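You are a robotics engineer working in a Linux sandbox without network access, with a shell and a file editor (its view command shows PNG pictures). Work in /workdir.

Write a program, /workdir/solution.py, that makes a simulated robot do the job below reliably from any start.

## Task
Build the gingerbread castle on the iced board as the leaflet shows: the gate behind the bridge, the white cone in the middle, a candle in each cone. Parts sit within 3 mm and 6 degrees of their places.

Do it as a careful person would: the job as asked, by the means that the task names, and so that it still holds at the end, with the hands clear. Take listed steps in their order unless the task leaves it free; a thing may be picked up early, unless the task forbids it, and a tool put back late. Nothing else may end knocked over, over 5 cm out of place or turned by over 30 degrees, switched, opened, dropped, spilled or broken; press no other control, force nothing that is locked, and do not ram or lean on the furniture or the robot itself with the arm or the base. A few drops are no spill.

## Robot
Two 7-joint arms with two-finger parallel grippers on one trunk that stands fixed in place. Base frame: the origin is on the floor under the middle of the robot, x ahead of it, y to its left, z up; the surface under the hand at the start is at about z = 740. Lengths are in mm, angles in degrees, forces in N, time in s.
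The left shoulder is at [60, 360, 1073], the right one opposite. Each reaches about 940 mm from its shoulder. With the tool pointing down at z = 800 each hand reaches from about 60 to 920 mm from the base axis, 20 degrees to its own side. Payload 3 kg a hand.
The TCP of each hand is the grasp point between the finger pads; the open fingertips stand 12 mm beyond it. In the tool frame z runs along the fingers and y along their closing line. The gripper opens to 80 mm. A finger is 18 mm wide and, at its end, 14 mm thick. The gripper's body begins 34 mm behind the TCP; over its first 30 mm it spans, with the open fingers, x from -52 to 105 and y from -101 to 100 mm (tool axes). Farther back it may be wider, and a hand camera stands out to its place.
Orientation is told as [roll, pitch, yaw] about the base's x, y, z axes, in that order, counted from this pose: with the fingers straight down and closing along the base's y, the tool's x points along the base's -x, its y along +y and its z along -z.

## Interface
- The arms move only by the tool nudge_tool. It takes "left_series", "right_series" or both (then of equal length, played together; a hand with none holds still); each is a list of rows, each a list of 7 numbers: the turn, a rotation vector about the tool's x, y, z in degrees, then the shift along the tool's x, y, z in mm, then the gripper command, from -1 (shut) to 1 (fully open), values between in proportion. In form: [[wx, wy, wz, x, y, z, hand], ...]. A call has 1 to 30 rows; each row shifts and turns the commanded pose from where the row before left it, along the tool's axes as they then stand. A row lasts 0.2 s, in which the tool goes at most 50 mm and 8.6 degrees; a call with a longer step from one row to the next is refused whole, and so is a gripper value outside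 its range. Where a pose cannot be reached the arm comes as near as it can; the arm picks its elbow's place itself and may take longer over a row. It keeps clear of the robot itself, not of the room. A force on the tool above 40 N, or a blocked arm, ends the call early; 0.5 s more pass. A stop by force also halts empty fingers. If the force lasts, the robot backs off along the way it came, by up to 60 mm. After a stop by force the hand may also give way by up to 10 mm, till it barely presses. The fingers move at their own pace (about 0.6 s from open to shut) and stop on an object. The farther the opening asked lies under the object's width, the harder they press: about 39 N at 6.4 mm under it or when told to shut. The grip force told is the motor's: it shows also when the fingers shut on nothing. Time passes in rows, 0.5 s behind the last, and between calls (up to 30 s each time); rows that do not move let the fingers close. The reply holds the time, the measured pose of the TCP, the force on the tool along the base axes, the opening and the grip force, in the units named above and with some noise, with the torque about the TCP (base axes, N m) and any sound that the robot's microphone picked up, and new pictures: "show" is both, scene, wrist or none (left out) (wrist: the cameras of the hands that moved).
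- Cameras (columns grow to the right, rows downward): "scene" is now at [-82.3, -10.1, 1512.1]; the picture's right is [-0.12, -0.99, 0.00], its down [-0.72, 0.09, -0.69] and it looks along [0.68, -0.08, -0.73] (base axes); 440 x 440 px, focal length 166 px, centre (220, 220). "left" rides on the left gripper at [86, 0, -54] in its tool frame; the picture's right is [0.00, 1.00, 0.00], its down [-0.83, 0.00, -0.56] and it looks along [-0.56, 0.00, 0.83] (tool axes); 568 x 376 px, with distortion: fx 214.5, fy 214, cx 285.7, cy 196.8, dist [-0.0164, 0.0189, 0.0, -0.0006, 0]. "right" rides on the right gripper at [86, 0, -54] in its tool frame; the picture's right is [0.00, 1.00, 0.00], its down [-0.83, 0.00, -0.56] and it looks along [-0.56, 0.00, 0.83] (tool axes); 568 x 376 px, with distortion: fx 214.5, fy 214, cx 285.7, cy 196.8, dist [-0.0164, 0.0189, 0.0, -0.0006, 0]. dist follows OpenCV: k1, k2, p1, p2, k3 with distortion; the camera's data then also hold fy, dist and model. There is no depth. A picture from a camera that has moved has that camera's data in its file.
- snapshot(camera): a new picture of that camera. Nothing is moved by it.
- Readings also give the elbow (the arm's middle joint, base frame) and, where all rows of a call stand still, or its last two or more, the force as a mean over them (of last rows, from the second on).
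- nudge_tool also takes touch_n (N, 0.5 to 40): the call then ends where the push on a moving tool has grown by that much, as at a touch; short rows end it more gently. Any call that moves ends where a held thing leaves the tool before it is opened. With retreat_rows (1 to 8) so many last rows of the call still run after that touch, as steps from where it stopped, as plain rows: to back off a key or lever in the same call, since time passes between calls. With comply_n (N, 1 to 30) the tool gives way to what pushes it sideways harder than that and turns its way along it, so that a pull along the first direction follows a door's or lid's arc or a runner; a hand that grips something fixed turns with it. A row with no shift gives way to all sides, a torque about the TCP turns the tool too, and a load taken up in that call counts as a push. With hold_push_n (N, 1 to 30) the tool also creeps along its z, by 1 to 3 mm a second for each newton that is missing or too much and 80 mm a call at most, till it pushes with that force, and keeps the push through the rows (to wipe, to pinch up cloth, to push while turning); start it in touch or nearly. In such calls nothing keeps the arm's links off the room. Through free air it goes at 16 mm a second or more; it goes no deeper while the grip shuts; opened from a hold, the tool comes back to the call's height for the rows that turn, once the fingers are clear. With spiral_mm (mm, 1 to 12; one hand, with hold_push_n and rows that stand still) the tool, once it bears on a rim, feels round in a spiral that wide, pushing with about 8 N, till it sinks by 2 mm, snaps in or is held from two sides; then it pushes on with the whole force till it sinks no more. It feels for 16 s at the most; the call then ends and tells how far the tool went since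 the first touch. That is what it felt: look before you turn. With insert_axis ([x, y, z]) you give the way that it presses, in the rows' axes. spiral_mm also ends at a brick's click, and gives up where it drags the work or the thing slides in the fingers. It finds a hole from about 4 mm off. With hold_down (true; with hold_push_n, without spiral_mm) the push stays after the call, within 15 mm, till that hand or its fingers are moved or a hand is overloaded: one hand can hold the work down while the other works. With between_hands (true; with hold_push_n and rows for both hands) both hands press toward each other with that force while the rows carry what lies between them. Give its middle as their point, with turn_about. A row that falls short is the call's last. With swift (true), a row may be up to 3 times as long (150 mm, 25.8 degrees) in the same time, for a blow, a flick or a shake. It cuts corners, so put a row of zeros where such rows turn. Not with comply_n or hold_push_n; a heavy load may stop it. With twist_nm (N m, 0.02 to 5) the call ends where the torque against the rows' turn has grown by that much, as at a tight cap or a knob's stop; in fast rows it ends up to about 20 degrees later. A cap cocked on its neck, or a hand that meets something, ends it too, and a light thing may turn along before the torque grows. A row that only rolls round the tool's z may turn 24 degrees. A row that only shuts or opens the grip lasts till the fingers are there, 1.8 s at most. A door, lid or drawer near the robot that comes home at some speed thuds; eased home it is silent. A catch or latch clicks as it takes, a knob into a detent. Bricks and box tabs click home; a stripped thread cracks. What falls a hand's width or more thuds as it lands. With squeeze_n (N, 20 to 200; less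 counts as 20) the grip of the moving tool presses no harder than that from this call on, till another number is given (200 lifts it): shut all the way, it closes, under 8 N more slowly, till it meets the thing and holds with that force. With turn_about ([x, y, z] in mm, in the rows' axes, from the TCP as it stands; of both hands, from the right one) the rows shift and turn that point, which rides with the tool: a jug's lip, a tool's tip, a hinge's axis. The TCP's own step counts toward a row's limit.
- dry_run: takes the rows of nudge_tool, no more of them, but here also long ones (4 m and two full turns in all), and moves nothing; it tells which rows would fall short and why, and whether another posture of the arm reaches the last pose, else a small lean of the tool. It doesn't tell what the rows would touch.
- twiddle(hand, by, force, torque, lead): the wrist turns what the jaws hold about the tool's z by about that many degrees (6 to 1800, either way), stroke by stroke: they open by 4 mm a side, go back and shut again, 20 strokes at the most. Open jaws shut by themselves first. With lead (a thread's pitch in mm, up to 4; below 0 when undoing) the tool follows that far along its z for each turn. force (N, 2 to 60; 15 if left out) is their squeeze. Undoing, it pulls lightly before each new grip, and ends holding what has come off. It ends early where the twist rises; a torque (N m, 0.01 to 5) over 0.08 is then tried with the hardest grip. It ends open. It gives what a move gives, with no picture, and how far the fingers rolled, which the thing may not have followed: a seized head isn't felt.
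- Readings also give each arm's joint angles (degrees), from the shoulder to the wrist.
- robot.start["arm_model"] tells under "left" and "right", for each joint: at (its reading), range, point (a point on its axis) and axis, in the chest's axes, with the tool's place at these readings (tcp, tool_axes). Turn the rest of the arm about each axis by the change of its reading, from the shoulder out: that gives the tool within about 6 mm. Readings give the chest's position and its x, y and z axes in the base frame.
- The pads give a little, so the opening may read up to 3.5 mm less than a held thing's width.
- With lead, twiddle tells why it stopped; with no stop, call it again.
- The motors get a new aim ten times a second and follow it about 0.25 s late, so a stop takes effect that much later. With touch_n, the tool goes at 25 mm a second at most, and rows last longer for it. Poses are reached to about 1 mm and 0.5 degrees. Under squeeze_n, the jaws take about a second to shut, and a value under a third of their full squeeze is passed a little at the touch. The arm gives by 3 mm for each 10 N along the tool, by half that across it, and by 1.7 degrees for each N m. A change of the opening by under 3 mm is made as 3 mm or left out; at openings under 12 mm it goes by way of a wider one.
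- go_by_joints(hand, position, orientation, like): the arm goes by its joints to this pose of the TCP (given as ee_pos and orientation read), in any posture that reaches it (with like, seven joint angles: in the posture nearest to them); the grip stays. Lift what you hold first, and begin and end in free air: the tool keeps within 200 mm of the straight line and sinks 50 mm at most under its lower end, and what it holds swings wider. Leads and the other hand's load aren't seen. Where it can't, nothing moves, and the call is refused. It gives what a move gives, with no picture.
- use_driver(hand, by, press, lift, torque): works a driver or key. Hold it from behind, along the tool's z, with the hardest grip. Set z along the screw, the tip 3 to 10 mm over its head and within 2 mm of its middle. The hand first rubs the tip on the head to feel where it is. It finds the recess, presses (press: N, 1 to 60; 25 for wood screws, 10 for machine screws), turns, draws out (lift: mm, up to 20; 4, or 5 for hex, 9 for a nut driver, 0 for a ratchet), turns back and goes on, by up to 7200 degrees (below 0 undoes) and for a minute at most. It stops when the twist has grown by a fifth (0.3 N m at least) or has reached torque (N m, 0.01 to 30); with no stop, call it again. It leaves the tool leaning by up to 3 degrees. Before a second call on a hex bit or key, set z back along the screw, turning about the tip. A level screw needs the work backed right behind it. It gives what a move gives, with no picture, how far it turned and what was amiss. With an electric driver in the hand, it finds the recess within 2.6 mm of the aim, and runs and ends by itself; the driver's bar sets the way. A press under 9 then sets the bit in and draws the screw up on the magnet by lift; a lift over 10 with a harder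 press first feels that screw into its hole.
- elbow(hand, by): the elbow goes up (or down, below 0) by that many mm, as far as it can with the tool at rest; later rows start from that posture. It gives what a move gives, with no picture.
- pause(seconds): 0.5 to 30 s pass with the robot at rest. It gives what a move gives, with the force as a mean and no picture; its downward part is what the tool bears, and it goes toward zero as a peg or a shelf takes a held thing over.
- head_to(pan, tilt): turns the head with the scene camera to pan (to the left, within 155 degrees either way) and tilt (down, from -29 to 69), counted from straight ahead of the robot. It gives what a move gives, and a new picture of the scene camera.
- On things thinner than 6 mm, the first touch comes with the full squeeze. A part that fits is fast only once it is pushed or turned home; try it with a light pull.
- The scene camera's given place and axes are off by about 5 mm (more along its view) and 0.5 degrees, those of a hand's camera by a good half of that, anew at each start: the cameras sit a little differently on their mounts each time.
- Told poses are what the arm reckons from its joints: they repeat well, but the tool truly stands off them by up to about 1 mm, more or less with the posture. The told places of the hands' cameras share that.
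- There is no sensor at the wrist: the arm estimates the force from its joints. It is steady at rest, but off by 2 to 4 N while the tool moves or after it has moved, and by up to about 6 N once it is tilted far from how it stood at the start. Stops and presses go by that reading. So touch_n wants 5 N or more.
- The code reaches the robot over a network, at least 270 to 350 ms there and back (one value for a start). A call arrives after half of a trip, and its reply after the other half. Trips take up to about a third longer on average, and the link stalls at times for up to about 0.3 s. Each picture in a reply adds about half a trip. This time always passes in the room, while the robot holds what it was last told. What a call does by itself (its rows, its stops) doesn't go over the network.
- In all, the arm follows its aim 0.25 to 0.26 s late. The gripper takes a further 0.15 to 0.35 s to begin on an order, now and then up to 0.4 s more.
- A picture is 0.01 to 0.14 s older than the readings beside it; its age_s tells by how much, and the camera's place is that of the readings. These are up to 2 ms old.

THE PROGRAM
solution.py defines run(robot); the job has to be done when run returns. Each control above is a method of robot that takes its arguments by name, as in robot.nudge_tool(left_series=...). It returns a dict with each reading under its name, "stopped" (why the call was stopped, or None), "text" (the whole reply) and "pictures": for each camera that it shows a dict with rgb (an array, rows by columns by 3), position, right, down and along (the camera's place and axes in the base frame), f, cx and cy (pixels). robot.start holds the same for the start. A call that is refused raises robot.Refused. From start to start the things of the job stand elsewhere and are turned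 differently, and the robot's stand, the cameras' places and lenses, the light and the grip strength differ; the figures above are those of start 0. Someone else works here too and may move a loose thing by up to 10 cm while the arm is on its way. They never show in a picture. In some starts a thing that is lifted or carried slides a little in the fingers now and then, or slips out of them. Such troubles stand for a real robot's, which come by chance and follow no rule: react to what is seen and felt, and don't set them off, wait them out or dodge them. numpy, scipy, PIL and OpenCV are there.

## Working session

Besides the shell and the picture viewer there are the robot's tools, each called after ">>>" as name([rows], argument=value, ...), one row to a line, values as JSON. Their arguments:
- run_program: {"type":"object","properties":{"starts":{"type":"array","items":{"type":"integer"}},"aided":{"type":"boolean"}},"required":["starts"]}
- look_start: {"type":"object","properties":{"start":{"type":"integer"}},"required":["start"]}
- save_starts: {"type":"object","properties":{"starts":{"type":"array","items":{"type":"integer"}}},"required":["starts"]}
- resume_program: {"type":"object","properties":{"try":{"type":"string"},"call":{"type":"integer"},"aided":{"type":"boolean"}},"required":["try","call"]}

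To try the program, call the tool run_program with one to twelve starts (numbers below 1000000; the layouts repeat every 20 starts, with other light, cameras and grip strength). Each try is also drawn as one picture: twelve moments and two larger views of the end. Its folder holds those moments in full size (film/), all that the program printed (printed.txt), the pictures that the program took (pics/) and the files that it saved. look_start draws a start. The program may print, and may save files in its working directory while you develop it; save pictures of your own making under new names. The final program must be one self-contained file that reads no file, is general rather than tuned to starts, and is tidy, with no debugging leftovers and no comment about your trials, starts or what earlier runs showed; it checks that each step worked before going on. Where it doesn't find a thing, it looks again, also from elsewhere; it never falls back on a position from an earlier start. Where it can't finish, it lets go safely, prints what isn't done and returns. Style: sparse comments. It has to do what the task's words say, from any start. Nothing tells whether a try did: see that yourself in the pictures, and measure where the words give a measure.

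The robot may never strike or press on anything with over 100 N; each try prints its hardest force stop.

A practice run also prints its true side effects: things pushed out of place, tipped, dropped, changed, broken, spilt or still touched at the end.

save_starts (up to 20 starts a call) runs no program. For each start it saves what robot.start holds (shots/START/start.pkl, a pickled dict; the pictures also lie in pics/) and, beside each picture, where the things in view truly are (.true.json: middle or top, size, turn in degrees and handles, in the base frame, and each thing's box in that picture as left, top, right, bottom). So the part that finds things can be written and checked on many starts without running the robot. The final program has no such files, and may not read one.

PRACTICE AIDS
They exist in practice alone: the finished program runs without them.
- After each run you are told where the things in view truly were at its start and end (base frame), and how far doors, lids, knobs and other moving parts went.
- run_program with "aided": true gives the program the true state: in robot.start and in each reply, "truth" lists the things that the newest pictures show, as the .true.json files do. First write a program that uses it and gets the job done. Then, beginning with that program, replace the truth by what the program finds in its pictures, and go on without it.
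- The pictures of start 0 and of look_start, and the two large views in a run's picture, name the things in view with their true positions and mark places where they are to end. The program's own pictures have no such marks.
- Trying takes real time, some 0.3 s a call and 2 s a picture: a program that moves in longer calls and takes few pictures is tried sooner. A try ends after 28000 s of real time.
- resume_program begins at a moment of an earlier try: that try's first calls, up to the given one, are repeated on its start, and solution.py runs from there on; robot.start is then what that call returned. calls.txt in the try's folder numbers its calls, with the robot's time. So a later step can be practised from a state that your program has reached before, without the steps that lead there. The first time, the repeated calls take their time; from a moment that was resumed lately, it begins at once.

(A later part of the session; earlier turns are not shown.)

>>> run_program(starts=[232,233,234,235,236,237,238,239,240,241,242,243])

```text
start 232: the program ran to its end; ended at 995 s after 499 calls; force stops 0; side effects: none; picture: runs/045_start232/film.png
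truly, at the start (base frame, mm): iced cake board middle [589.0, 13.0, 749.0], turned -83.0 degrees; big gingerbread tower middle [671.0, 332.0, 800.0], turned -87.0 degrees; grooved gingerbread tower middle [666.0, 422.0, 790.0], turned -87.0 degrees; grooved gingerbread tower middle [676.0, 242.0, 790.0], turned -87.0 degrees; grooved gingerbread tower middle [586.0, 418.0, 790.0], turned 3.0 degrees; grooved gingerbread tower middle [596.0, 238.0, 790.0], turned 93.0 degrees; gingerbread gate panel middle [633.0, -268.0, 777.0], turned -92.0 degrees; gingerbread window panel middle [691.0, -269.0, 777.0], turned -92.0 degrees; gingerbread window panel middle [575.0, -266.0, 777.0], turned -92.0 degrees; gingerbread window panel middle [517.0, -264.0, 777.0], turned -92.0 degrees; pink wafer cone middle [509.0, 413.0, 769.0], turned -87.0 degrees; birthday candle middle [453.0, -183.0, 772.0], turned -92.0 degrees; pink wafer cone middle [519.0, 234.0, 769.0], turned -87.0 degrees; birthday candle middle [452.0, -223.0, 772.0], turned -92.0 degrees; pink wafer cone middle [436.0, 409.0, 769.0], turned -87.0 degrees; birthday candle middle [451.0, -263.0, 772.0], turned -92.0 degrees
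truly, at the end (base frame, mm): iced cake board middle [589.0, 13.0, 749.0], turned -83.0 degrees; big gingerbread tower middle [610.0, 15.0, 808.0], turned -83.0 degrees; grooved gingerbread tower middle [664.0, 85.0, 798.0], turned -172.0 degrees; grooved gingerbread tower middle [542.0, 69.0, 798.0], turned -83.0 degrees; grooved gingerbread tower middle [557.0, -55.0, 798.0], turned 7.0 degrees; grooved gingerbread tower middle [680.0, -39.0, 798.0], turned 98.0 degrees; gingerbread gate panel middle [550.0, 7.0, 791.0], turned -83.0 degrees; gingerbread window panel middle [603.0, 77.0, 791.0], turned -173.0 degrees; gingerbread window panel middle [618.0, -47.0, 791.0], turned -173.0 degrees; gingerbread window panel middle [671.0, 25.0, 791.0], turned -83.0 degrees; pink wafer cone middle [557.0, -54.0, 862.0], turned -125.0 degrees; birthday candle middle [680.0, -39.0, 901.0], turned -71.0 degrees; pink wafer cone middle [680.0, -39.0, 862.0], turned -109.0 degrees; birthday candle middle [557.0, -54.0, 901.0], turned -72.0 degrees; pink wafer cone middle [541.0, 69.0, 862.0], turned 145.0 degrees; birthday candle middle [665.0, 85.0, 901.0], turned -57.0 degrees
The castle is built.

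start 233: the program ran to its end; ended at 1018 s after 498 calls; force stops 0; side effects: none; picture: runs/045_start233/film.png
truly, at the start (base frame, mm): iced cake board middle [624.0, -33.0, 749.0], turned -96.0 degrees; big gingerbread tower middle [735.0, 248.0, 800.0], turned -92.0 degrees; grooved gingerbread tower middle [738.0, 338.0, 790.0], turned -92.0 degrees; grooved gingerbread tower middle [732.0, 158.0, 790.0], turned -92.0 degrees; grooved gingerbread tower middle [659.0, 341.0, 790.0], turned -2.0 degrees; grooved gingerbread tower middle [652.0, 161.0, 790.0], turned 88.0 degrees; gingerbread gate panel middle [677.0, -361.0, 777.0], turned -91.0 degrees; gingerbread window panel middle [735.0, -361.0, 777.0], turned -91.0 degrees; gingerbread window panel middle [619.0, -360.0, 777.0], turned -91.0 degrees; gingerbread window panel middle [561.0, -360.0, 777.0], turned -91.0 degrees; pink wafer cone middle [582.0, 343.0, 769.0], turned -92.0 degrees; birthday candle middle [496.0, -279.0, 772.0], turned -91.0 degrees; pink wafer cone middle [575.0, 164.0, 769.0], turned -92.0 degrees; birthday candle middle [496.0, -319.0, 772.0], turned -91.0 degrees; pink wafer cone middle [509.0, 346.0, 769.0], turned -92.0 degrees; birthday candle middle [495.0, -359.0, 772.0], turned -91.0 degrees
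truly, at the end (base frame, mm): iced cake board middle [624.0, -33.0, 749.0], turned -96.0 degrees; big gingerbread tower middle [646.0, -36.0, 808.0], turned -96.0 degrees; grooved gingerbread tower middle [714.0, 20.0, 798.0], turned 174.0 degrees; grooved gingerbread tower middle [590.0, 32.0, 798.0], turned -96.0 degrees; grooved gingerbread tower middle [701.0, -104.0, 798.0], turned 84.0 degrees; grooved gingerbread tower middle [578.0, -91.0, 798.0], turned -6.0 degrees; gingerbread gate panel middle [583.0, -28.0, 791.0], turned -96.0 degrees; gingerbread window panel middle [640.0, -97.0, 791.0], turned 174.0 degrees; gingerbread window panel middle [653.0, 26.0, 791.0], turned 174.0 degrees; gingerbread window panel middle [707.0, -42.0, 791.0], turned -97.0 degrees; pink wafer cone middle [591.0, 32.0, 862.0], turned -113.0 degrees; birthday candle middle [591.0, 32.0, 901.0], turned -65.0 degrees; pink wafer cone middle [715.0, 20.0, 862.0], turned -96.0 degrees; birthday candle middle [646.0, -35.0, 921.0], turned -66.0 degrees; pink wafer cone middle [578.0, -91.0, 862.0], turned -36.0 degrees; pink wafer cone middle [701.0, -103.0, 862.0], turned -53.0 degrees
The castle is built.

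start 234: the program ran to its end; ended at 1130 s after 563 calls; force stops 0; side effects: none; picture: runs/045_start234/film.png
truly, at the start (base frame, mm): iced cake board middle [713.0, -189.0, 749.0], turned -83.0 degrees; big gingerbread tower middle [769.0, 117.0, 800.0], turned -92.0 degrees; grooved gingerbread tower middle [773.0, 207.0, 790.0], turned -92.0 degrees; grooved gingerbread tower middle [765.0, 27.0, 790.0], turned -92.0 degrees; grooved gingerbread tower middle [693.0, 210.0, 790.0], turned -2.0 degrees; grooved gingerbread tower middle [685.0, 30.0, 790.0], turned 88.0 degrees; gingerbread gate panel middle [720.0, -490.0, 777.0], turned -91.0 degrees; gingerbread window panel middle [778.0, -491.0, 777.0], turned -91.0 degrees; gingerbread window panel middle [662.0, -489.0, 777.0], turned -91.0 degrees; gingerbread window panel middle [604.0, -489.0, 777.0], turned -91.0 degrees; pink wafer cone middle [616.0, 214.0, 769.0], turned -92.0 degrees; birthday candle middle [539.0, -408.0, 772.0], turned -91.0 degrees; pink wafer cone middle [608.0, 34.0, 769.0], turned -92.0 degrees; birthday candle middle [539.0, -448.0, 772.0], turned -91.0 degrees; pink wafer cone middle [543.0, 217.0, 769.0], turned -92.0 degrees; birthday candle middle [538.0, -488.0, 772.0], turned -91.0 degrees
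truly, at the end (base frame, mm): iced cake board middle [713.0, -189.0, 749.0], turned -83.0 degrees; big gingerbread tower middle [735.0, -186.0, 808.0], turned -83.0 degrees; grooved gingerbread tower middle [666.0, -132.0, 798.0], turned -83.0 degrees; grooved gingerbread tower middle [789.0, -117.0, 798.0], turned -173.0 degrees; grooved gingerbread tower middle [680.0, -255.0, 798.0], turned 7.0 degrees; grooved gingerbread tower middle [804.0, -240.0, 798.0], turned 97.0 degrees; gingerbread gate panel middle [673.0, -194.0, 791.0], turned -83.0 degrees; gingerbread window panel middle [797.0, -179.0, 791.0], turned -82.0 degrees; gingerbread window panel middle [742.0, -248.0, 791.0], turned -173.0 degrees; gingerbread window panel middle [728.0, -124.0, 791.0], turned -173.0 degrees; pink wafer cone middle [665.0, -133.0, 862.0], turned -71.0 degrees; birthday candle middle [680.0, -256.0, 901.0], turned -83.0 degrees; pink wafer cone middle [804.0, -240.0, 862.0], turned -114.0 degrees; birthday candle middle [665.0, -133.0, 901.0], turned -69.0 degrees; pink wafer cone middle [680.0, -256.0, 862.0], turned -84.0 degrees; birthday candle middle [803.0, -240.0, 901.0], turned -84.0 degrees
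Setback: not sitting right: candle.
The castle is built.

start 235: the program ran to its end; ended at 1098 s after 525 calls; force stops 0; side effects: none; picture: runs/045_start235/film.png
truly, at the start (base frame, mm): iced cake board middle [639.0, -81.0, 749.0], turned -101.0 degrees; big gingerbread tower middle [742.0, 240.0, 800.0], turned -87.0 degrees; grooved gingerbread tower middle [738.0, 330.0, 790.0], turned -87.0 degrees; grooved gingerbread tower middle [746.0, 150.0, 790.0], turned -87.0 degrees; grooved gingerbread tower middle [658.0, 326.0, 790.0], turned 3.0 degrees; grooved gingerbread tower middle [666.0, 146.0, 790.0], turned 93.0 degrees; gingerbread gate panel middle [723.0, -422.0, 777.0], turned -90.0 degrees; gingerbread window panel middle [781.0, -422.0, 777.0], turned -90.0 degrees; gingerbread window panel middle [665.0, -422.0, 777.0], turned -90.0 degrees; gingerbread window panel middle [607.0, -422.0, 777.0], turned -90.0 degrees; pink wafer cone middle [581.0, 323.0, 769.0], turned -87.0 degrees; birthday candle middle [541.0, -342.0, 772.0], turned -90.0 degrees; pink wafer cone middle [589.0, 143.0, 769.0], turned -87.0 degrees; birthday candle middle [541.0, -382.0, 772.0], turned -90.0 degrees; pink wafer cone middle [508.0, 319.0, 769.0], turned -87.0 degrees; birthday candle middle [541.0, -422.0, 772.0], turned -90.0 degrees
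truly, at the end (base frame, mm): iced cake board middle [639.0, -81.0, 749.0], turned -100.0 degrees; big gingerbread tower middle [660.0, -85.0, 808.0], turned -100.0 degrees; grooved gingerbread tower middle [710.0, -157.0, 798.0], turned 80.0 degrees; grooved gingerbread tower middle [611.0, -13.0, 798.0], turned -100.0 degrees; grooved gingerbread tower middle [588.0, -135.0, 798.0], turned -11.0 degrees; grooved gingerbread tower middle [732.0, -35.0, 798.0], turned 169.0 degrees; gingerbread gate panel middle [600.0, -73.0, 791.0], turned -100.0 degrees; gingerbread window panel middle [722.0, -96.0, 791.0], turned -100.0 degrees; gingerbread window panel middle [671.0, -23.0, 791.0], turned 169.0 degrees; gingerbread window panel middle [648.0, -146.0, 791.0], turned 169.0 degrees; pink wafer cone middle [610.0, -12.0, 862.0], turned -113.0 degrees; pink wafer cone middle [732.0, -35.0, 862.0], turned -113.0 degrees; birthday candle middle [611.0, -12.0, 901.0], turned -56.0 degrees; pink wafer cone middle [588.0, -135.0, 862.0], turned -128.0 degrees; birthday candle middle [710.0, -158.0, 901.0], turned -70.0 degrees; pink wafer cone middle [709.0, -158.0, 862.0], turned -53.0 degrees
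Setback: not sitting right: candle.
The castle is built.

start 236: the program ran to its end; ended at 1023 s after 524 calls; force stops 0; side effects: none; picture: runs/045_start236/film.png
truly, at the start (base frame, mm): iced cake board middle [500.0, 10.0, 749.0], turned -85.0 degrees; big gingerbread tower middle [647.0, 354.0, 800.0], turned -90.0 degrees; grooved gingerbread tower middle [648.0, 444.0, 790.0], turned -90.0 degrees; grooved gingerbread tower middle [647.0, 264.0, 790.0], turned -90.0 degrees; grooved gingerbread tower middle [568.0, 445.0, 790.0], turned 0.0 degrees; grooved gingerbread tower middle [567.0, 265.0, 790.0], turned 90.0 degrees; gingerbread gate panel middle [578.0, -275.0, 777.0], turned -87.0 degrees; gingerbread window panel middle [636.0, -271.0, 777.0], turned -87.0 degrees; gingerbread window panel middle [520.0, -278.0, 777.0], turned -87.0 degrees; gingerbread window panel middle [462.0, -281.0, 777.0], turned -87.0 degrees; pink wafer cone middle [491.0, 445.0, 769.0], turned -90.0 degrees; birthday candle middle [392.0, -205.0, 772.0], turned -87.0 degrees; pink wafer cone middle [490.0, 265.0, 769.0], turned -90.0 degrees; birthday candle middle [394.0, -245.0, 772.0], turned -87.0 degrees; pink wafer cone middle [418.0, 446.0, 769.0], turned -90.0 degrees; birthday candle middle [397.0, -285.0, 772.0], turned -87.0 degrees
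truly, at the end (base frame, mm): iced cake board middle [500.0, 10.0, 749.0], turned -85.0 degrees; big gingerbread tower middle [522.0, 12.0, 808.0], turned -175.0 degrees; grooved gingerbread tower middle [578.0, 79.0, 798.0], turned -175.0 degrees; grooved gingerbread tower middle [455.0, 68.0, 798.0], turned -85.0 degrees; grooved gingerbread tower middle [466.0, -56.0, 798.0], turned 5.0 degrees; grooved gingerbread tower middle [590.0, -45.0, 798.0], turned 95.0 degrees; gingerbread gate panel middle [461.0, 5.0, 791.0], turned -85.0 degrees; gingerbread window panel middle [517.0, 74.0, 791.0], turned -175.0 degrees; gingerbread window panel middle [527.0, -51.0, 791.0], turned -175.0 degrees; gingerbread window panel middle [584.0, 17.0, 791.0], turned -85.0 degrees; pink wafer cone middle [578.0, 80.0, 862.0], turned -101.0 degrees; birthday candle middle [579.0, 80.0, 901.0], turned -53.0 degrees; pink wafer cone middle [589.0, -44.0, 862.0], turned -128.0 degrees; birthday candle middle [455.0, 68.0, 901.0], turned -72.0 degrees; pink wafer cone middle [455.0, 69.0, 862.0], turned -130.0 degrees; birthday candle middle [466.0, -56.0, 901.0], turned -66.0 degrees
Setback: the pink cone is not where it was.
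The castle is built.

start 237: the program ran to its end; ended at 1042 s after 494 calls; force stops 0; side effects: none; picture: runs/045_start237/film.png
truly, at the start (base frame, mm): iced cake board middle [709.0, -93.0, 749.0], turned -83.0 degrees; big gingerbread tower middle [820.0, 212.0, 800.0], turned -88.0 degrees; grooved gingerbread tower middle [816.0, 302.0, 790.0], turned -88.0 degrees; grooved gingerbread tower middle [824.0, 122.0, 790.0], turned -88.0 degrees; grooved gingerbread tower middle [736.0, 298.0, 790.0], turned 2.0 degrees; grooved gingerbread tower middle [744.0, 118.0, 790.0], turned 92.0 degrees; gingerbread gate panel middle [768.0, -432.0, 777.0], turned -89.0 degrees; gingerbread window panel middle [826.0, -431.0, 777.0], turned -89.0 degrees; gingerbread window panel middle [710.0, -433.0, 777.0], turned -89.0 degrees; gingerbread window panel middle [652.0, -434.0, 777.0], turned -89.0 degrees; pink wafer cone middle [659.0, 295.0, 769.0], turned -88.0 degrees; birthday candle middle [585.0, -355.0, 772.0], turned -89.0 degrees; pink wafer cone middle [667.0, 115.0, 769.0], turned -88.0 degrees; birthday candle middle [586.0, -395.0, 772.0], turned -89.0 degrees; pink wafer cone middle [587.0, 292.0, 769.0], turned -88.0 degrees; birthday candle middle [586.0, -435.0, 772.0], turned -89.0 degrees
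truly, at the end (base frame, mm): iced cake board middle [709.0, -93.0, 749.0], turned -83.0 degrees; big gingerbread tower middle [731.0, -90.0, 808.0], turned -83.0 degrees; grooved gingerbread tower middle [662.0, -37.0, 798.0], turned -82.0 degrees; grooved gingerbread tower middle [784.0, -21.0, 798.0], turned -173.0 degrees; grooved gingerbread tower middle [678.0, -160.0, 798.0], turned 8.0 degrees; grooved gingerbread tower middle [800.0, -143.0, 798.0], turned 98.0 degrees; gingerbread gate panel middle [670.0, -99.0, 791.0], turned -82.0 degrees; gingerbread window panel middle [724.0, -29.0, 791.0], turned -173.0 degrees; gingerbread window panel middle [792.0, -82.0, 791.0], turned -83.0 degrees; gingerbread window panel middle [739.0, -151.0, 791.0], turned -173.0 degrees; pink wafer cone middle [677.0, -159.0, 862.0], turned -5.0 degrees; birthday candle middle [784.0, -21.0, 901.0], turned -112.0 degrees; pink wafer cone middle [800.0, -143.0, 862.0], turned -111.0 degrees; birthday candle middle [662.0, -36.0, 901.0], turned -67.0 degrees; pink wafer cone middle [662.0, -36.0, 862.0], turned -35.0 degrees; birthday candle middle [801.0, -143.0, 901.0], turned -66.0 degrees
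The castle is built.

start 238: the program ran to its end; ended at 1132 s after 555 calls; force stops 0; side effects: none; picture: runs/045_start238/film.png
truly, at the start (base frame, mm): iced cake board middle [629.0, -83.0, 749.0], turned -79.0 degrees; big gingerbread tower middle [721.0, 230.0, 800.0], turned -84.0 degrees; grooved gingerbread tower middle [712.0, 320.0, 790.0], turned -84.0 degrees; grooved gingerbread tower middle [731.0, 141.0, 790.0], turned -84.0 degrees; grooved gingerbread tower middle [633.0, 311.0, 790.0], turned 6.0 degrees; grooved gingerbread tower middle [651.0, 132.0, 790.0], turned 96.0 degrees; gingerbread gate panel middle [679.0, -370.0, 777.0], turned -91.0 degrees; gingerbread window panel middle [737.0, -371.0, 777.0], turned -91.0 degrees; gingerbread window panel middle [621.0, -369.0, 777.0], turned -91.0 degrees; gingerbread window panel middle [563.0, -367.0, 777.0], turned -91.0 degrees; pink wafer cone middle [556.0, 304.0, 769.0], turned -84.0 degrees; birthday candle middle [499.0, -286.0, 772.0], turned -91.0 degrees; pink wafer cone middle [575.0, 124.0, 769.0], turned -84.0 degrees; birthday candle middle [498.0, -326.0, 772.0], turned -91.0 degrees; pink wafer cone middle [483.0, 296.0, 769.0], turned -84.0 degrees; birthday candle middle [497.0, -366.0, 772.0], turned -91.0 degrees
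truly, at the end (base frame, mm): iced cake board middle [629.0, -83.0, 749.0], turned -79.0 degrees; big gingerbread tower middle [651.0, -78.0, 808.0], turned -79.0 degrees; grooved gingerbread tower middle [700.0, -6.0, 798.0], turned -169.0 degrees; grooved gingerbread tower middle [579.0, -30.0, 798.0], turned -79.0 degrees; grooved gingerbread tower middle [602.0, -151.0, 798.0], turned 11.0 degrees; grooved gingerbread tower middle [723.0, -128.0, 798.0], turned 101.0 degrees; gingerbread gate panel middle [591.0, -90.0, 791.0], turned -79.0 degrees; gingerbread window panel middle [639.0, -18.0, 791.0], turned -169.0 degrees; gingerbread window panel middle [662.0, -139.0, 791.0], turned -169.0 degrees; gingerbread window panel middle [711.0, -68.0, 791.0], turned -79.0 degrees; pink wafer cone middle [601.0, -150.0, 862.0], turned -134.0 degrees; birthday candle middle [601.0, -150.0, 901.0], turned -76.0 degrees; pink wafer cone middle [723.0, -128.0, 862.0], turned -103.0 degrees; birthday candle middle [700.0, -6.0, 901.0], turned -66.0 degrees; pink wafer cone middle [579.0, -29.0, 862.0], turned -134.0 degrees; birthday candle middle [724.0, -127.0, 901.0], turned -67.0 degrees
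Setback: the pink cone is not where it was.
Setback: not sitting right: candle, candle.
The castle is built.

start 239: the program ran to its end; ended at 1011 s after 504 calls; force stops 0; side effects: none; picture: runs/045_start239/film.png
truly, at the start (base frame, mm): iced cake board middle [613.0, 76.0, 749.0], turned -103.0 degrees; big gingerbread tower middle [734.0, 398.0, 800.0], turned -88.0 degrees; grooved gingerbread tower middle [731.0, 488.0, 790.0], turned -88.0 degrees; grooved gingerbread tower middle [737.0, 308.0, 790.0], turned -88.0 degrees; grooved gingerbread tower middle [651.0, 485.0, 790.0], turned 2.0 degrees; grooved gingerbread tower middle [657.0, 305.0, 790.0], turned 92.0 degrees; gingerbread gate panel middle [689.0, -236.0, 777.0], turned -94.0 degrees; gingerbread window panel middle [747.0, -241.0, 777.0], turned -94.0 degrees; gingerbread window panel middle [631.0, -232.0, 777.0], turned -94.0 degrees; gingerbread window panel middle [574.0, -228.0, 777.0], turned -94.0 degrees; pink wafer cone middle [574.0, 482.0, 769.0], turned -88.0 degrees; birthday candle middle [514.0, -144.0, 772.0], turned -94.0 degrees; pink wafer cone middle [580.0, 303.0, 769.0], turned -88.0 degrees; birthday candle middle [511.0, -183.0, 772.0], turned -94.0 degrees; pink wafer cone middle [501.0, 480.0, 769.0], turned -88.0 degrees; birthday candle middle [508.0, -223.0, 772.0], turned -94.0 degrees
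truly, at the end (base frame, mm): iced cake board middle [613.0, 76.0, 749.0], turned -103.0 degrees; big gingerbread tower middle [635.0, 71.0, 808.0], turned 167.0 degrees; grooved gingerbread tower middle [561.0, 24.0, 798.0], turned -12.0 degrees; grooved gingerbread tower middle [709.0, 118.0, 798.0], turned 167.0 degrees; grooved gingerbread tower middle [588.0, 145.0, 798.0], turned -103.0 degrees; grooved gingerbread tower middle [682.0, -3.0, 798.0], turned 77.0 degrees; gingerbread gate panel middle [575.0, 84.0, 791.0], turned -103.0 degrees; gingerbread window panel middle [622.0, 11.0, 791.0], turned -13.0 degrees; gingerbread window panel middle [650.0, 130.0, 791.0], turned -13.0 degrees; gingerbread window panel middle [696.0, 58.0, 791.0], turned -103.0 degrees; pink wafer cone middle [588.0, 145.0, 862.0], turned -41.0 degrees; birthday candle middle [709.0, 119.0, 901.0], turned -78.0 degrees; pink wafer cone middle [710.0, 118.0, 862.0], turned -100.0 degrees; birthday candle middle [588.0, 145.0, 901.0], turned -79.0 degrees; pink wafer cone middle [561.0, 24.0, 862.0], turned 154.0 degrees; birthday candle middle [682.0, -2.0, 901.0], turned -61.0 degrees
The castle is built.

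start 240: the program ran to its end; ended at 1049 s after 509 calls; force stops 0; side effects: none; picture: runs/045_start240/film.png
truly, at the start (base frame, mm): iced cake board middle [608.0, -86.0, 749.0], turned -85.0 degrees; big gingerbread tower middle [736.0, 219.0, 800.0], turned -93.0 degrees; grooved gingerbread tower middle [740.0, 309.0, 790.0], turned -93.0 degrees; grooved gingerbread tower middle [732.0, 129.0, 790.0], turned -93.0 degrees; grooved gingerbread tower middle [660.0, 312.0, 790.0], turned -3.0 degrees; grooved gingerbread tower middle [652.0, 133.0, 790.0], turned 87.0 degrees; gingerbread gate panel middle [685.0, -400.0, 777.0], turned -95.0 degrees; gingerbread window panel middle [743.0, -406.0, 777.0], turned -95.0 degrees; gingerbread window panel middle [628.0, -395.0, 777.0], turned -95.0 degrees; gingerbread window panel middle [570.0, -390.0, 777.0], turned -95.0 degrees; pink wafer cone middle [583.0, 316.0, 769.0], turned -93.0 degrees; birthday candle middle [512.0, -304.0, 772.0], turned -95.0 degrees; pink wafer cone middle [575.0, 136.0, 769.0], turned -93.0 degrees; birthday candle middle [508.0, -344.0, 772.0], turned -95.0 degrees; pink wafer cone middle [510.0, 319.0, 769.0], turned -93.0 degrees; birthday candle middle [504.0, -384.0, 772.0], turned -95.0 degrees
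truly, at the end (base frame, mm): iced cake board middle [608.0, -85.0, 749.0], turned -85.0 degrees; big gingerbread tower middle [630.0, -83.0, 808.0], turned -85.0 degrees; grooved gingerbread tower middle [687.0, -17.0, 798.0], turned -175.0 degrees; grooved gingerbread tower middle [563.0, -27.0, 798.0], turned -86.0 degrees; grooved gingerbread tower middle [573.0, -151.0, 798.0], turned 5.0 degrees; grooved gingerbread tower middle [697.0, -140.0, 798.0], turned 94.0 degrees; gingerbread gate panel middle [568.0, -89.0, 791.0], turned -85.0 degrees; gingerbread window panel middle [624.0, -22.0, 791.0], turned -175.0 degrees; gingerbread window panel middle [635.0, -145.0, 791.0], turned -175.0 degrees; gingerbread window panel middle [692.0, -79.0, 791.0], turned -85.0 degrees; pink wafer cone middle [573.0, -150.0, 862.0], turned -118.0 degrees; pink wafer cone middle [697.0, -140.0, 862.0], turned -119.0 degrees; birthday candle middle [697.0, -140.0, 901.0], turned -77.0 degrees; pink wafer cone middle [564.0, -27.0, 862.0], turned -131.0 degrees; birthday candle middle [564.0, -27.0, 901.0], turned -62.0 degrees; pink wafer cone middle [686.0, -17.0, 862.0], turned -44.0 degrees
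Setback: the pink cone is not where it was.
The castle is built.

start 241: the program ran to its end; ended at 1037 s after 523 calls; force stops 0; side effects: none; picture: runs/045_start241/film.png
truly, at the start (base frame, mm): iced cake board middle [601.0, -133.0, 749.0], turned -100.0 degrees; big gingerbread tower middle [674.0, 157.0, 800.0], turned -97.0 degrees; grooved gingerbread tower middle [686.0, 246.0, 790.0], turned -97.0 degrees; grooved gingerbread tower middle [663.0, 67.0, 790.0], turned -97.0 degrees; grooved gingerbread tower middle [606.0, 256.0, 790.0], turned -7.0 degrees; grooved gingerbread tower middle [583.0, 78.0, 790.0], turned 83.0 degrees; gingerbread gate panel middle [625.0, -442.0, 777.0], turned -91.0 degrees; gingerbread window panel middle [683.0, -443.0, 777.0], turned -91.0 degrees; gingerbread window panel middle [567.0, -441.0, 777.0], turned -91.0 degrees; gingerbread window panel middle [509.0, -439.0, 777.0], turned -91.0 degrees; pink wafer cone middle [530.0, 266.0, 769.0], turned -97.0 degrees; pink wafer cone middle [507.0, 87.0, 769.0], turned -97.0 degrees; pink wafer cone middle [457.0, 275.0, 769.0], turned -97.0 degrees; pink wafer cone middle [446.0, 186.0, 769.0], turned -97.0 degrees; white wafer cone middle [518.0, 177.0, 769.0], turned -97.0 degrees; chocolate bridge middle [595.0, 167.0, 752.0], turned -97.0 degrees
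truly, at the end (base frame, mm): iced cake board middle [601.0, -133.0, 749.0], turned -100.0 degrees; big gingerbread tower middle [623.0, -136.0, 808.0], turned -100.0 degrees; grooved gingerbread tower middle [551.0, -186.0, 798.0], turned -10.0 degrees; grooved gingerbread tower middle [673.0, -208.0, 798.0], turned 80.0 degrees; grooved gingerbread tower middle [573.0, -65.0, 798.0], turned -100.0 degrees; grooved gingerbread tower middle [695.0, -86.0, 798.0], turned 170.0 degrees; gingerbread gate panel middle [562.0, -126.0, 791.0], turned -100.0 degrees; gingerbread window panel middle [684.0, -148.0, 791.0], turned -100.0 degrees; gingerbread window panel middle [634.0, -75.0, 791.0], turned 170.0 degrees; gingerbread window panel middle [612.0, -197.0, 791.0], turned 170.0 degrees; pink wafer cone middle [673.0, -208.0, 862.0], turned -167.0 degrees; birthday candle middle [673.0, -208.0, 901.0], turned -70.0 degrees; pink wafer cone middle [694.0, -86.0, 862.0], turned -123.0 degrees; birthday candle middle [572.0, -65.0, 901.0], turned -56.0 degrees; pink wafer cone middle [551.0, -187.0, 862.0], turned -152.0 degrees; birthday candle middle [695.0, -86.0, 901.0], turned -81.0 degrees
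The castle is built.

start 242: the program ran to its end; ended at 1036 s after 511 calls; force stops 0; side effects: none; picture: runs/045_start242/film.png
truly, at the start (base frame, mm): iced cake board middle [648.0, -26.0, 749.0], turned -94.0 degrees; big gingerbread tower middle [725.0, 267.0, 800.0], turned -93.0 degrees; grooved gingerbread tower middle [729.0, 356.0, 790.0], turned -93.0 degrees; grooved gingerbread tower middle [720.0, 177.0, 790.0], turned -93.0 degrees; grooved gingerbread tower middle [649.0, 360.0, 790.0], turned -3.0 degrees; grooved gingerbread tower middle [641.0, 180.0, 790.0], turned 87.0 degrees; gingerbread gate panel middle [663.0, -311.0, 777.0], turned -90.0 degrees; gingerbread window panel middle [721.0, -310.0, 777.0], turned -90.0 degrees; gingerbread window panel middle [605.0, -311.0, 777.0], turned -90.0 degrees; gingerbread window panel middle [547.0, -312.0, 777.0], turned -90.0 degrees; pink wafer cone middle [572.0, 364.0, 769.0], turned -93.0 degrees; birthday candle middle [481.0, -232.0, 772.0], turned -90.0 degrees; pink wafer cone middle [564.0, 184.0, 769.0], turned -93.0 degrees; birthday candle middle [481.0, -272.0, 772.0], turned -90.0 degrees; pink wafer cone middle [499.0, 367.0, 769.0], turned -93.0 degrees; birthday candle middle [481.0, -312.0, 772.0], turned -90.0 degrees
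truly, at the end (base frame, mm): iced cake board middle [648.0, -26.0, 749.0], turned -94.0 degrees; big gingerbread tower middle [671.0, -28.0, 808.0], turned -94.0 degrees; grooved gingerbread tower middle [737.0, 30.0, 798.0], turned 176.0 degrees; grooved gingerbread tower middle [613.0, 38.0, 798.0], turned -94.0 degrees; grooved gingerbread tower middle [604.0, -86.0, 798.0], turned -4.0 degrees; grooved gingerbread tower middle [728.0, -94.0, 798.0], turned 86.0 degrees; gingerbread gate panel middle [608.0, -24.0, 791.0], turned -94.0 degrees; gingerbread window panel middle [666.0, -89.0, 791.0], turned 176.0 degrees; gingerbread window panel middle [674.0, 35.0, 791.0], turned 176.0 degrees; gingerbread window panel middle [732.0, -33.0, 791.0], turned -94.0 degrees; pink wafer cone middle [613.0, 39.0, 862.0], turned -112.0 degrees; birthday candle middle [613.0, 39.0, 901.0], turned -60.0 degrees; pink wafer cone middle [737.0, 30.0, 862.0], turned -96.0 degrees; birthday candle middle [737.0, 30.0, 901.0], turned -53.0 degrees; pink wafer cone middle [603.0, -86.0, 862.0], turned -126.0 degrees; birthday candle middle [671.0, -28.0, 921.0], turned -64.0 degrees
The castle is built.

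start 243: the program ran to its end; ended at 1030 s after 497 calls; force stops 0; side effects: none; picture: runs/045_start243/film.png
truly, at the start (base frame, mm): iced cake board middle [612.0, -91.0, 749.0], turned -170.0 degrees; big gingerbread tower middle [678.0, 227.0, 800.0], turned -87.0 degrees; grooved gingerbread tower middle [674.0, 316.0, 790.0], turned -87.0 degrees; grooved gingerbread tower middle [682.0, 137.0, 790.0], turned -87.0 degrees; grooved gingerbread tower middle [594.0, 313.0, 790.0], turned 3.0 degrees; grooved gingerbread tower middle [602.0, 133.0, 790.0], turned 93.0 degrees; gingerbread gate panel middle [626.0, -425.0, 777.0], turned -98.0 degrees; gingerbread window panel middle [684.0, -433.0, 777.0], turned -98.0 degrees; gingerbread window panel middle [569.0, -417.0, 777.0], turned -98.0 degrees; gingerbread window panel middle [511.0, -409.0, 777.0], turned -98.0 degrees; pink wafer cone middle [517.0, 309.0, 769.0], turned -87.0 degrees; pink wafer cone middle [525.0, 129.0, 769.0], turned -87.0 degrees; pink wafer cone middle [444.0, 306.0, 769.0], turned -87.0 degrees; pink wafer cone middle [448.0, 216.0, 769.0], turned -87.0 degrees; white wafer cone middle [521.0, 219.0, 769.0], turned -87.0 degrees; chocolate bridge middle [598.0, 223.0, 752.0], turned -87.0 degrees
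truly, at the end (base frame, mm): iced cake board middle [612.0, -91.0, 749.0], turned -170.0 degrees; big gingerbread tower middle [616.0, -112.0, 808.0], turned -81.0 degrees; grooved gingerbread tower middle [666.0, -42.0, 798.0], turned -171.0 degrees; grooved gingerbread tower middle [545.0, -62.0, 798.0], turned -81.0 degrees; grooved gingerbread tower middle [566.0, -184.0, 798.0], turned 10.0 degrees; grooved gingerbread tower middle [688.0, -163.0, 798.0], turned 99.0 degrees; gingerbread gate panel middle [605.0, -52.0, 791.0], turned -171.0 degrees; gingerbread window panel middle [555.0, -122.0, 791.0], turned -80.0 degrees; gingerbread window panel middle [626.0, -173.0, 791.0], turned -170.0 degrees; gingerbread window panel middle [677.0, -102.0, 791.0], turned -80.0 degrees; pink wafer cone middle [566.0, -183.0, 862.0], turned -63.0 degrees; birthday candle middle [544.0, -62.0, 901.0], turned -76.0 degrees; pink wafer cone middle [688.0, -162.0, 862.0], turned -108.0 degrees; birthday candle middle [667.0, -41.0, 901.0], turned -76.0 degrees; pink wafer cone middle [544.0, -62.0, 862.0], turned -33.0 degrees; birthday candle middle [615.0, -112.0, 921.0], turned -75.0 degrees
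The castle is built.
```

```bash
cd /workdir; cmp solution.py final_v18.py && echo same; cat dev/fin2.py; cat dev/m39.py | cut -c1-260 | head -40; ls runs/045_start232 runs/045_start232/film; ls runs/045_start232/pics | tail -5
```

```text
same
# last hand pictures of hook-less runs: fin2.py PREFIX
exec(open('/workdir/dev/data.py').read())
runs=sorted(glob.glob(f'/workdir/runs/{sys.argv[1]}*'))
for part in range(0,len(runs),6):
    ims=[]
    for run in runs[part:part+6]:
        for f in sorted(glob.glob(run+'/pics/*.png'))[-3:-1]:
            im=np.array(Image.open(f).convert('RGB'))[::-1,::-1][30:290,150:420]
            im=cv2.resize(np.ascontiguousarray(im),None,fx=1.35,fy=1.35,interpolation=cv2.INTER_CUBIC);cv2.putText(im,run[-3:],(4,16),0,.55,(255,255,0),2);ims.append(im)
    montage(ims,4,out=f'/workdir/dev/a{part//6+1}.png',rot=False)
import numpy as np
D={
208:"595 -15 -96|K 617 -18 808 -96|T 685 37 798 174|T 562 51 798 -97|T 672 -86 798 84|T 549 -72 798 -6|G 555 -11 791 -96|W 610 -79 791 174|W 624 44 791 173|W 678 -25 791 -96|P 562 52 862|C 617 -17 921|P 686 37 862|C 672 -86 901|P 549 -73 862|C 562 52 901",
209:"603 -8 -93|K 624 -9 808 -93|T 690 50 798 177|T 566 57 798 -93|T 683 -74 798 87|T 559 -67 798 -3|G 562 -6 791 -93|W 687 -12 791 -93|W 628 54 791 177|W 620 -70 791 177|P 566 57 862|C 689 50 901|P 689 50 862|C 560 -68 901|P 559 -68 862|P 684 -74 862",
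210:"626 -12 -90|K 649 -12 808 -180|T 710 51 798 -180|T 586 50 798 -90|T 587 -74 798 1|T 710 -73 798 90|G 585 -11 791 -90|W 648 -74 791 -180|W 710 -12 791 -90|W 647 50 791 -180|P 586 -74 862|C 586 50 901|P 710 -74 862|C 648 -12 921|P 586 50 862|C 711 51 901",
211:"602 -86 -101|K 624 -91 808 -101|T 550 -139 798 -11|T 672 -163 798 79|T 574 -18 798 -101|T 696 -41 798 169|G 562 -79 791 -101|W 634 -29 791 169|W 611 -151 791 169|W 684 -101 791 -101|P 574 -17 862|C 624 -90 921|P 696 -42 862|C 696 -42 901|P 551 -139 862|C 
212:"589 13 -83|K 612 15 808 -83|T 665 85 798 -173|T 541 69 798 -82|T 558 -54 798 7|T 681 -39 798 97|G 550 8 791 -83|W 603 77 791 -173|W 619 -46 791 -173|W 673 24 791 -82|P 558 -54 862|C 559 -55 901|P 680 -38 862|C 664 85 901|P 542 69 862|C 681 -38 901",
213:"624 -34 -96|K 645 -35 808 -95|T 713 20 798 174|T 590 32 798 -96|T 701 -104 798 85|T 578 -91 798 -5|G 584 -30 791 -96|W 639 -98 791 174|W 708 -43 791 -95|W 651 26 791 174|P 590 32 862|C 702 -104 901|P 713 20 862|C 646 -35 921|P 578 -91 862|P 701 -104 862",
214:"713 -189 -83|K 734 -186 808 -83|T 666 -132 798 -83|T 788 -117 798 -174|T 681 -255 798 8|T 804 -239 798 97|G 673 -193 791 -83|W 797 -178 791 -83|W 742 -247 791 -173|W 726 -125 791 -173|P 666 -132 862|C 680 -255 901|P 804 -239 862|C 789 -116 901|P 680 -255 
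215:"639 -81 -101|K 661 -85 808 -101|T 710 -157 798 80|T 611 -12 798 -101|T 589 -135 798 -10|T 733 -35 798 169|G 600 -73 791 -100|W 722 -96 791 -101|W 672 -24 791 169|W 650 -145 791 169|P 610 -11 862|P 732 -35 862|C 611 -11 901|P 588 -134 862|C 711 -157 901|P 
216:"500 10 -85|K 522 12 808 -85|T 579 79 798 -175|T 455 69 798 -85|T 466 -56 798 5|T 589 -44 798 94|G 460 6 791 -85|W 516 75 791 -175|W 528 -50 791 -175|W 585 17 791 -85|P 579 80 862|C 579 79 901|P 590 -45 862|C 466 -55 901|P 455 70 862|C 590 -45 901",
217:"709 -93 -83|K 730 -90 808 -83|T 661 -37 798 -82|T 784 -21 798 -174|T 677 -160 798 7|T 801 -143 798 97|G 669 -98 791 -82|W 721 -28 791 -172|W 792 -82 791 -82|W 738 -152 791 -173|P 677 -160 862|C 677 -160 901|P 800 -143 862|C 661 -36 901|P 661 -36 862|C 799
218:"629 -83 -79|K 651 -78 808 -79|T 700 -6 798 -169|T 579 -29 798 -79|T 601 -151 798 10|T 724 -129 798 100|G 591 -90 791 -79|W 640 -18 791 -169|W 663 -140 791 -170|W 712 -67 791 -80|P 602 -150 862|C 578 -28 901|P 724 -129 862|C 722 -129 901|P 578 -29 862|C 70
219:"613 76 -103|K 634 71 808 167|T 709 117 798 167|T 561 25 798 -13|T 588 145 798 -103|T 681 -3 798 77|G 574 84 791 -102|W 621 10 791 -13|W 650 131 791 -13|W 696 58 791 -103|P 681 -3 862|C 709 118 901|P 710 118 862|C 681 -2 901|P 589 145 862|C 589 146 901"}
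cor=[(22+a,b) for a in(-62,62) for b in(-62,62)]
S=dict(K=[(22,0,808)],T=[(*c,798) for c in cor],G=[(-40,0,791)],W=[(84,0,791),(22,62,791),(22,-62,791)],P=[(*c,862) for c in cor],C=[(*c,901) for c in cor]+[(22,0,921)])
for s,t in D.items():
    b,*ps=t.split('|');bx,by,yaw=map(float,b.split());a=np.radians(yaw+90);R=np.array([[np.cos(a),np.sin(a)],[-np.sin(a),np.cos(a)]])
    e=[];r=[]
    for p in ps:
        k,*v=p.split();v=list(map(float,v));q=np.r_[R@(v[0]-bx,v[1]-by),v[2]]
        e.append(min(np.linalg.norm(q-x) for x in np.array(S[k])))
        if len(v)>3:r.append(abs((v[3]-yaw+45)%90-45))
    print(s,'worst %.1f mm %.0f deg'%(max(e),max(r)))
runs/045_start232:
calls.txt
film
film.png
pics
printed.txt
solution.py

runs/045_start232/film:
00_0s.png
01_41s.png
02_77s.png
03_113s.png
04_161s.png
05_226s.png
06_348s.png
07_479s.png
08_626s.png
09_732s.png
10_859s.png
11_995s.png
551_left.png
553_left.json
553_left.png
555_left.json
555_left.png
```

```bash
cd /workdir; python3 - <<'E'
src=open('dev/m39.py').read()
tail=src[src.index('cor=['):]
D='''import numpy as np
D={
232:"589 13 -83|K 610 15 808 -83|T 664 85 798 -172|T 542 69 798 -83|T 557 -55 798 7|T 680 -39 798 98|G 550 7 791 -83|W 603 77 791 -173|W 618 -47 791 -173|W 671 25 791 -83|P 557 -54 862|C 680 -39 901|P 680 -39 862|C 557 -54 901|P 541 69 862|C 665 85 901",
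233:"624 -33 -96|K 646 -36 808 -96|T 714 20 798 174|T 590 32 798 -96|T 701 -104 798 84|T 578 -91 798 -6|G 583 -28 791 -96|W 640 -97 791 174|W 653 26 791 174|W 707 -42 791 -97|P 591 32 862|C 591 32 901|P 715 20 862|C 646 -35 921|P 578 -91 862|P 701 -103 862",
234:"713 -189 -83|K 735 -186 808 -83|T 666 -132 798 -83|T 789 -117 798 -173|T 680 -255 798 7|T 804 -240 798 97|G 673 -194 791 -83|W 797 -179 791 -82|W 742 -248 791 -173|W 728 -124 791 -173|P 665 -133 862|C 680 -256 901|P 804 -240 862|C 665 -133 901|P 680 -256 862|C 803 -240 901",
235:"639 -81 -100|K 660 -85 808 -100|T 710 -157 798 80|T 611 -13 798 -100|T 588 -135 798 -11|T 732 -35 798 169|G 600 -73 791 -100|W 722 -96 791 -100|W 671 -23 791 169|W 648 -146 791 169|P 610 -12 862|P 732 -35 862|C 611 -12 901|P 588 -135 862|C 710 -158 901|P 709 -158 862",
236:"500 10 -85|K 522 12 808 -175|T 578 79 798 -175|T 455 68 798 -85|T 466 -56 798 5|T 590 -45 798 95|G 461 5 791 -85|W 517 74 791 -175|W 527 -51 791 -175|W 584 17 791 -85|P 578 80 862|C 579 80 901|P 589 -44 862|C 455 68 901|P 455 69 862|C 466 -56 901",
237:"709 -93 -83|K 731 -90 808 -83|T 662 -37 798 -82|T 784 -21 798 -173|T 678 -160 798 8|T 800 -143 798 98|G 670 -99 791 -82|W 724 -29 791 -173|W 792 -82 791 -83|W 739 -151 791 -173|P 677 -159 862|C 784 -21 901|P 800 -143 862|C 662 -36 901|P 662 -36 862|C 801 -143 901",
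238:"629 -83 -79|K 651 -78 808 -79|T 700 -6 798 -169|T 579 -30 798 -79|T 602 -151 798 11|T 723 -128 798 101|G 591 -90 791 -79|W 639 -18 791 -169|W 662 -139 791 -169|W 711 -68 791 -79|P 601 -150 862|C 601 -150 901|P 723 -128 862|C 700 -6 901|P 579 -29 862|C 724 -127 901",
239:"613 76 -103|K 635 71 808 167|T 561 24 798 -12|T 709 118 798 167|T 588 145 798 -103|T 682 -3 798 77|G 575 84 791 -103|W 622 11 791 -13|W 650 130 791 -13|W 696 58 791 -103|P 588 145 862|C 709 119 901|P 710 118 862|C 588 145 901|P 561 24 862|C 682 -2 901",
240:"608 -85 -85|K 630 -83 808 -85|T 687 -17 798 -175|T 563 -27 798 -86|T 573 -151 798 5|T 697 -140 798 94|G 568 -89 791 -85|W 624 -22 791 -175|W 635 -145 791 -175|W 692 -79 791 -85|P 573 -150 862|P 697 -140 862|C 697 -140 901|P 564 -27 862|C 564 -27 901|P 686 -17 862",
241:"601 -133 -100|K 623 -136 808 -100|T 551 -186 798 -10|T 673 -208 798 80|T 573 -65 798 -100|T 695 -86 798 170|G 562 -126 791 -100|W 684 -148 791 -100|W 634 -75 791 170|W 612 -197 791 170|P 673 -208 862|C 673 -208 901|P 694 -86 862|C 572 -65 901|P 551 -187 862|C 695 -86 901",
242:"648 -26 -94|K 671 -28 808 -94|T 737 30 798 176|T 613 38 798 -94|T 604 -86 798 -4|T 728 -94 798 86|G 608 -24 791 -94|W 666 -89 791 176|W 674 35 791 176|W 732 -33 791 -94|P 613 39 862|C 613 39 901|P 737 30 862|C 737 30 901|P 603 -86 862|C 671 -28 921",
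243:"612 -91 -170|K 616 -112 808 -81|T 666 -42 798 -171|T 545 -62 798 -81|T 566 -184 798 10|T 688 -163 798 99|G 605 -52 791 -171|W 555 -122 791 -80|W 626 -173 791 -170|W 677 -102 791 -80|P 566 -183 862|C 544 -62 901|P 688 -162 862|C 667 -41 901|P 544 -62 862|C 615 -112 921"}
'''
open('dev/m45.py','w').write(D+tail)
E
python3 dev/m45.py; python3 dev/fin2.py 045
```

```text
232 worst 2.2 mm 1 deg
233 worst 1.5 mm 1 deg
234 worst 1.1 mm 1 deg
235 worst 2.4 mm 1 deg
236 worst 1.7 mm 0 deg
237 worst 1.7 mm 1 deg
238 worst 1.6 mm 0 deg
239 worst 2.2 mm 1 deg
240 worst 1.4 mm 1 deg
241 worst 1.1 mm 0 deg
242 worst 1.2 mm 0 deg
243 worst 1.6 mm 1 deg
```

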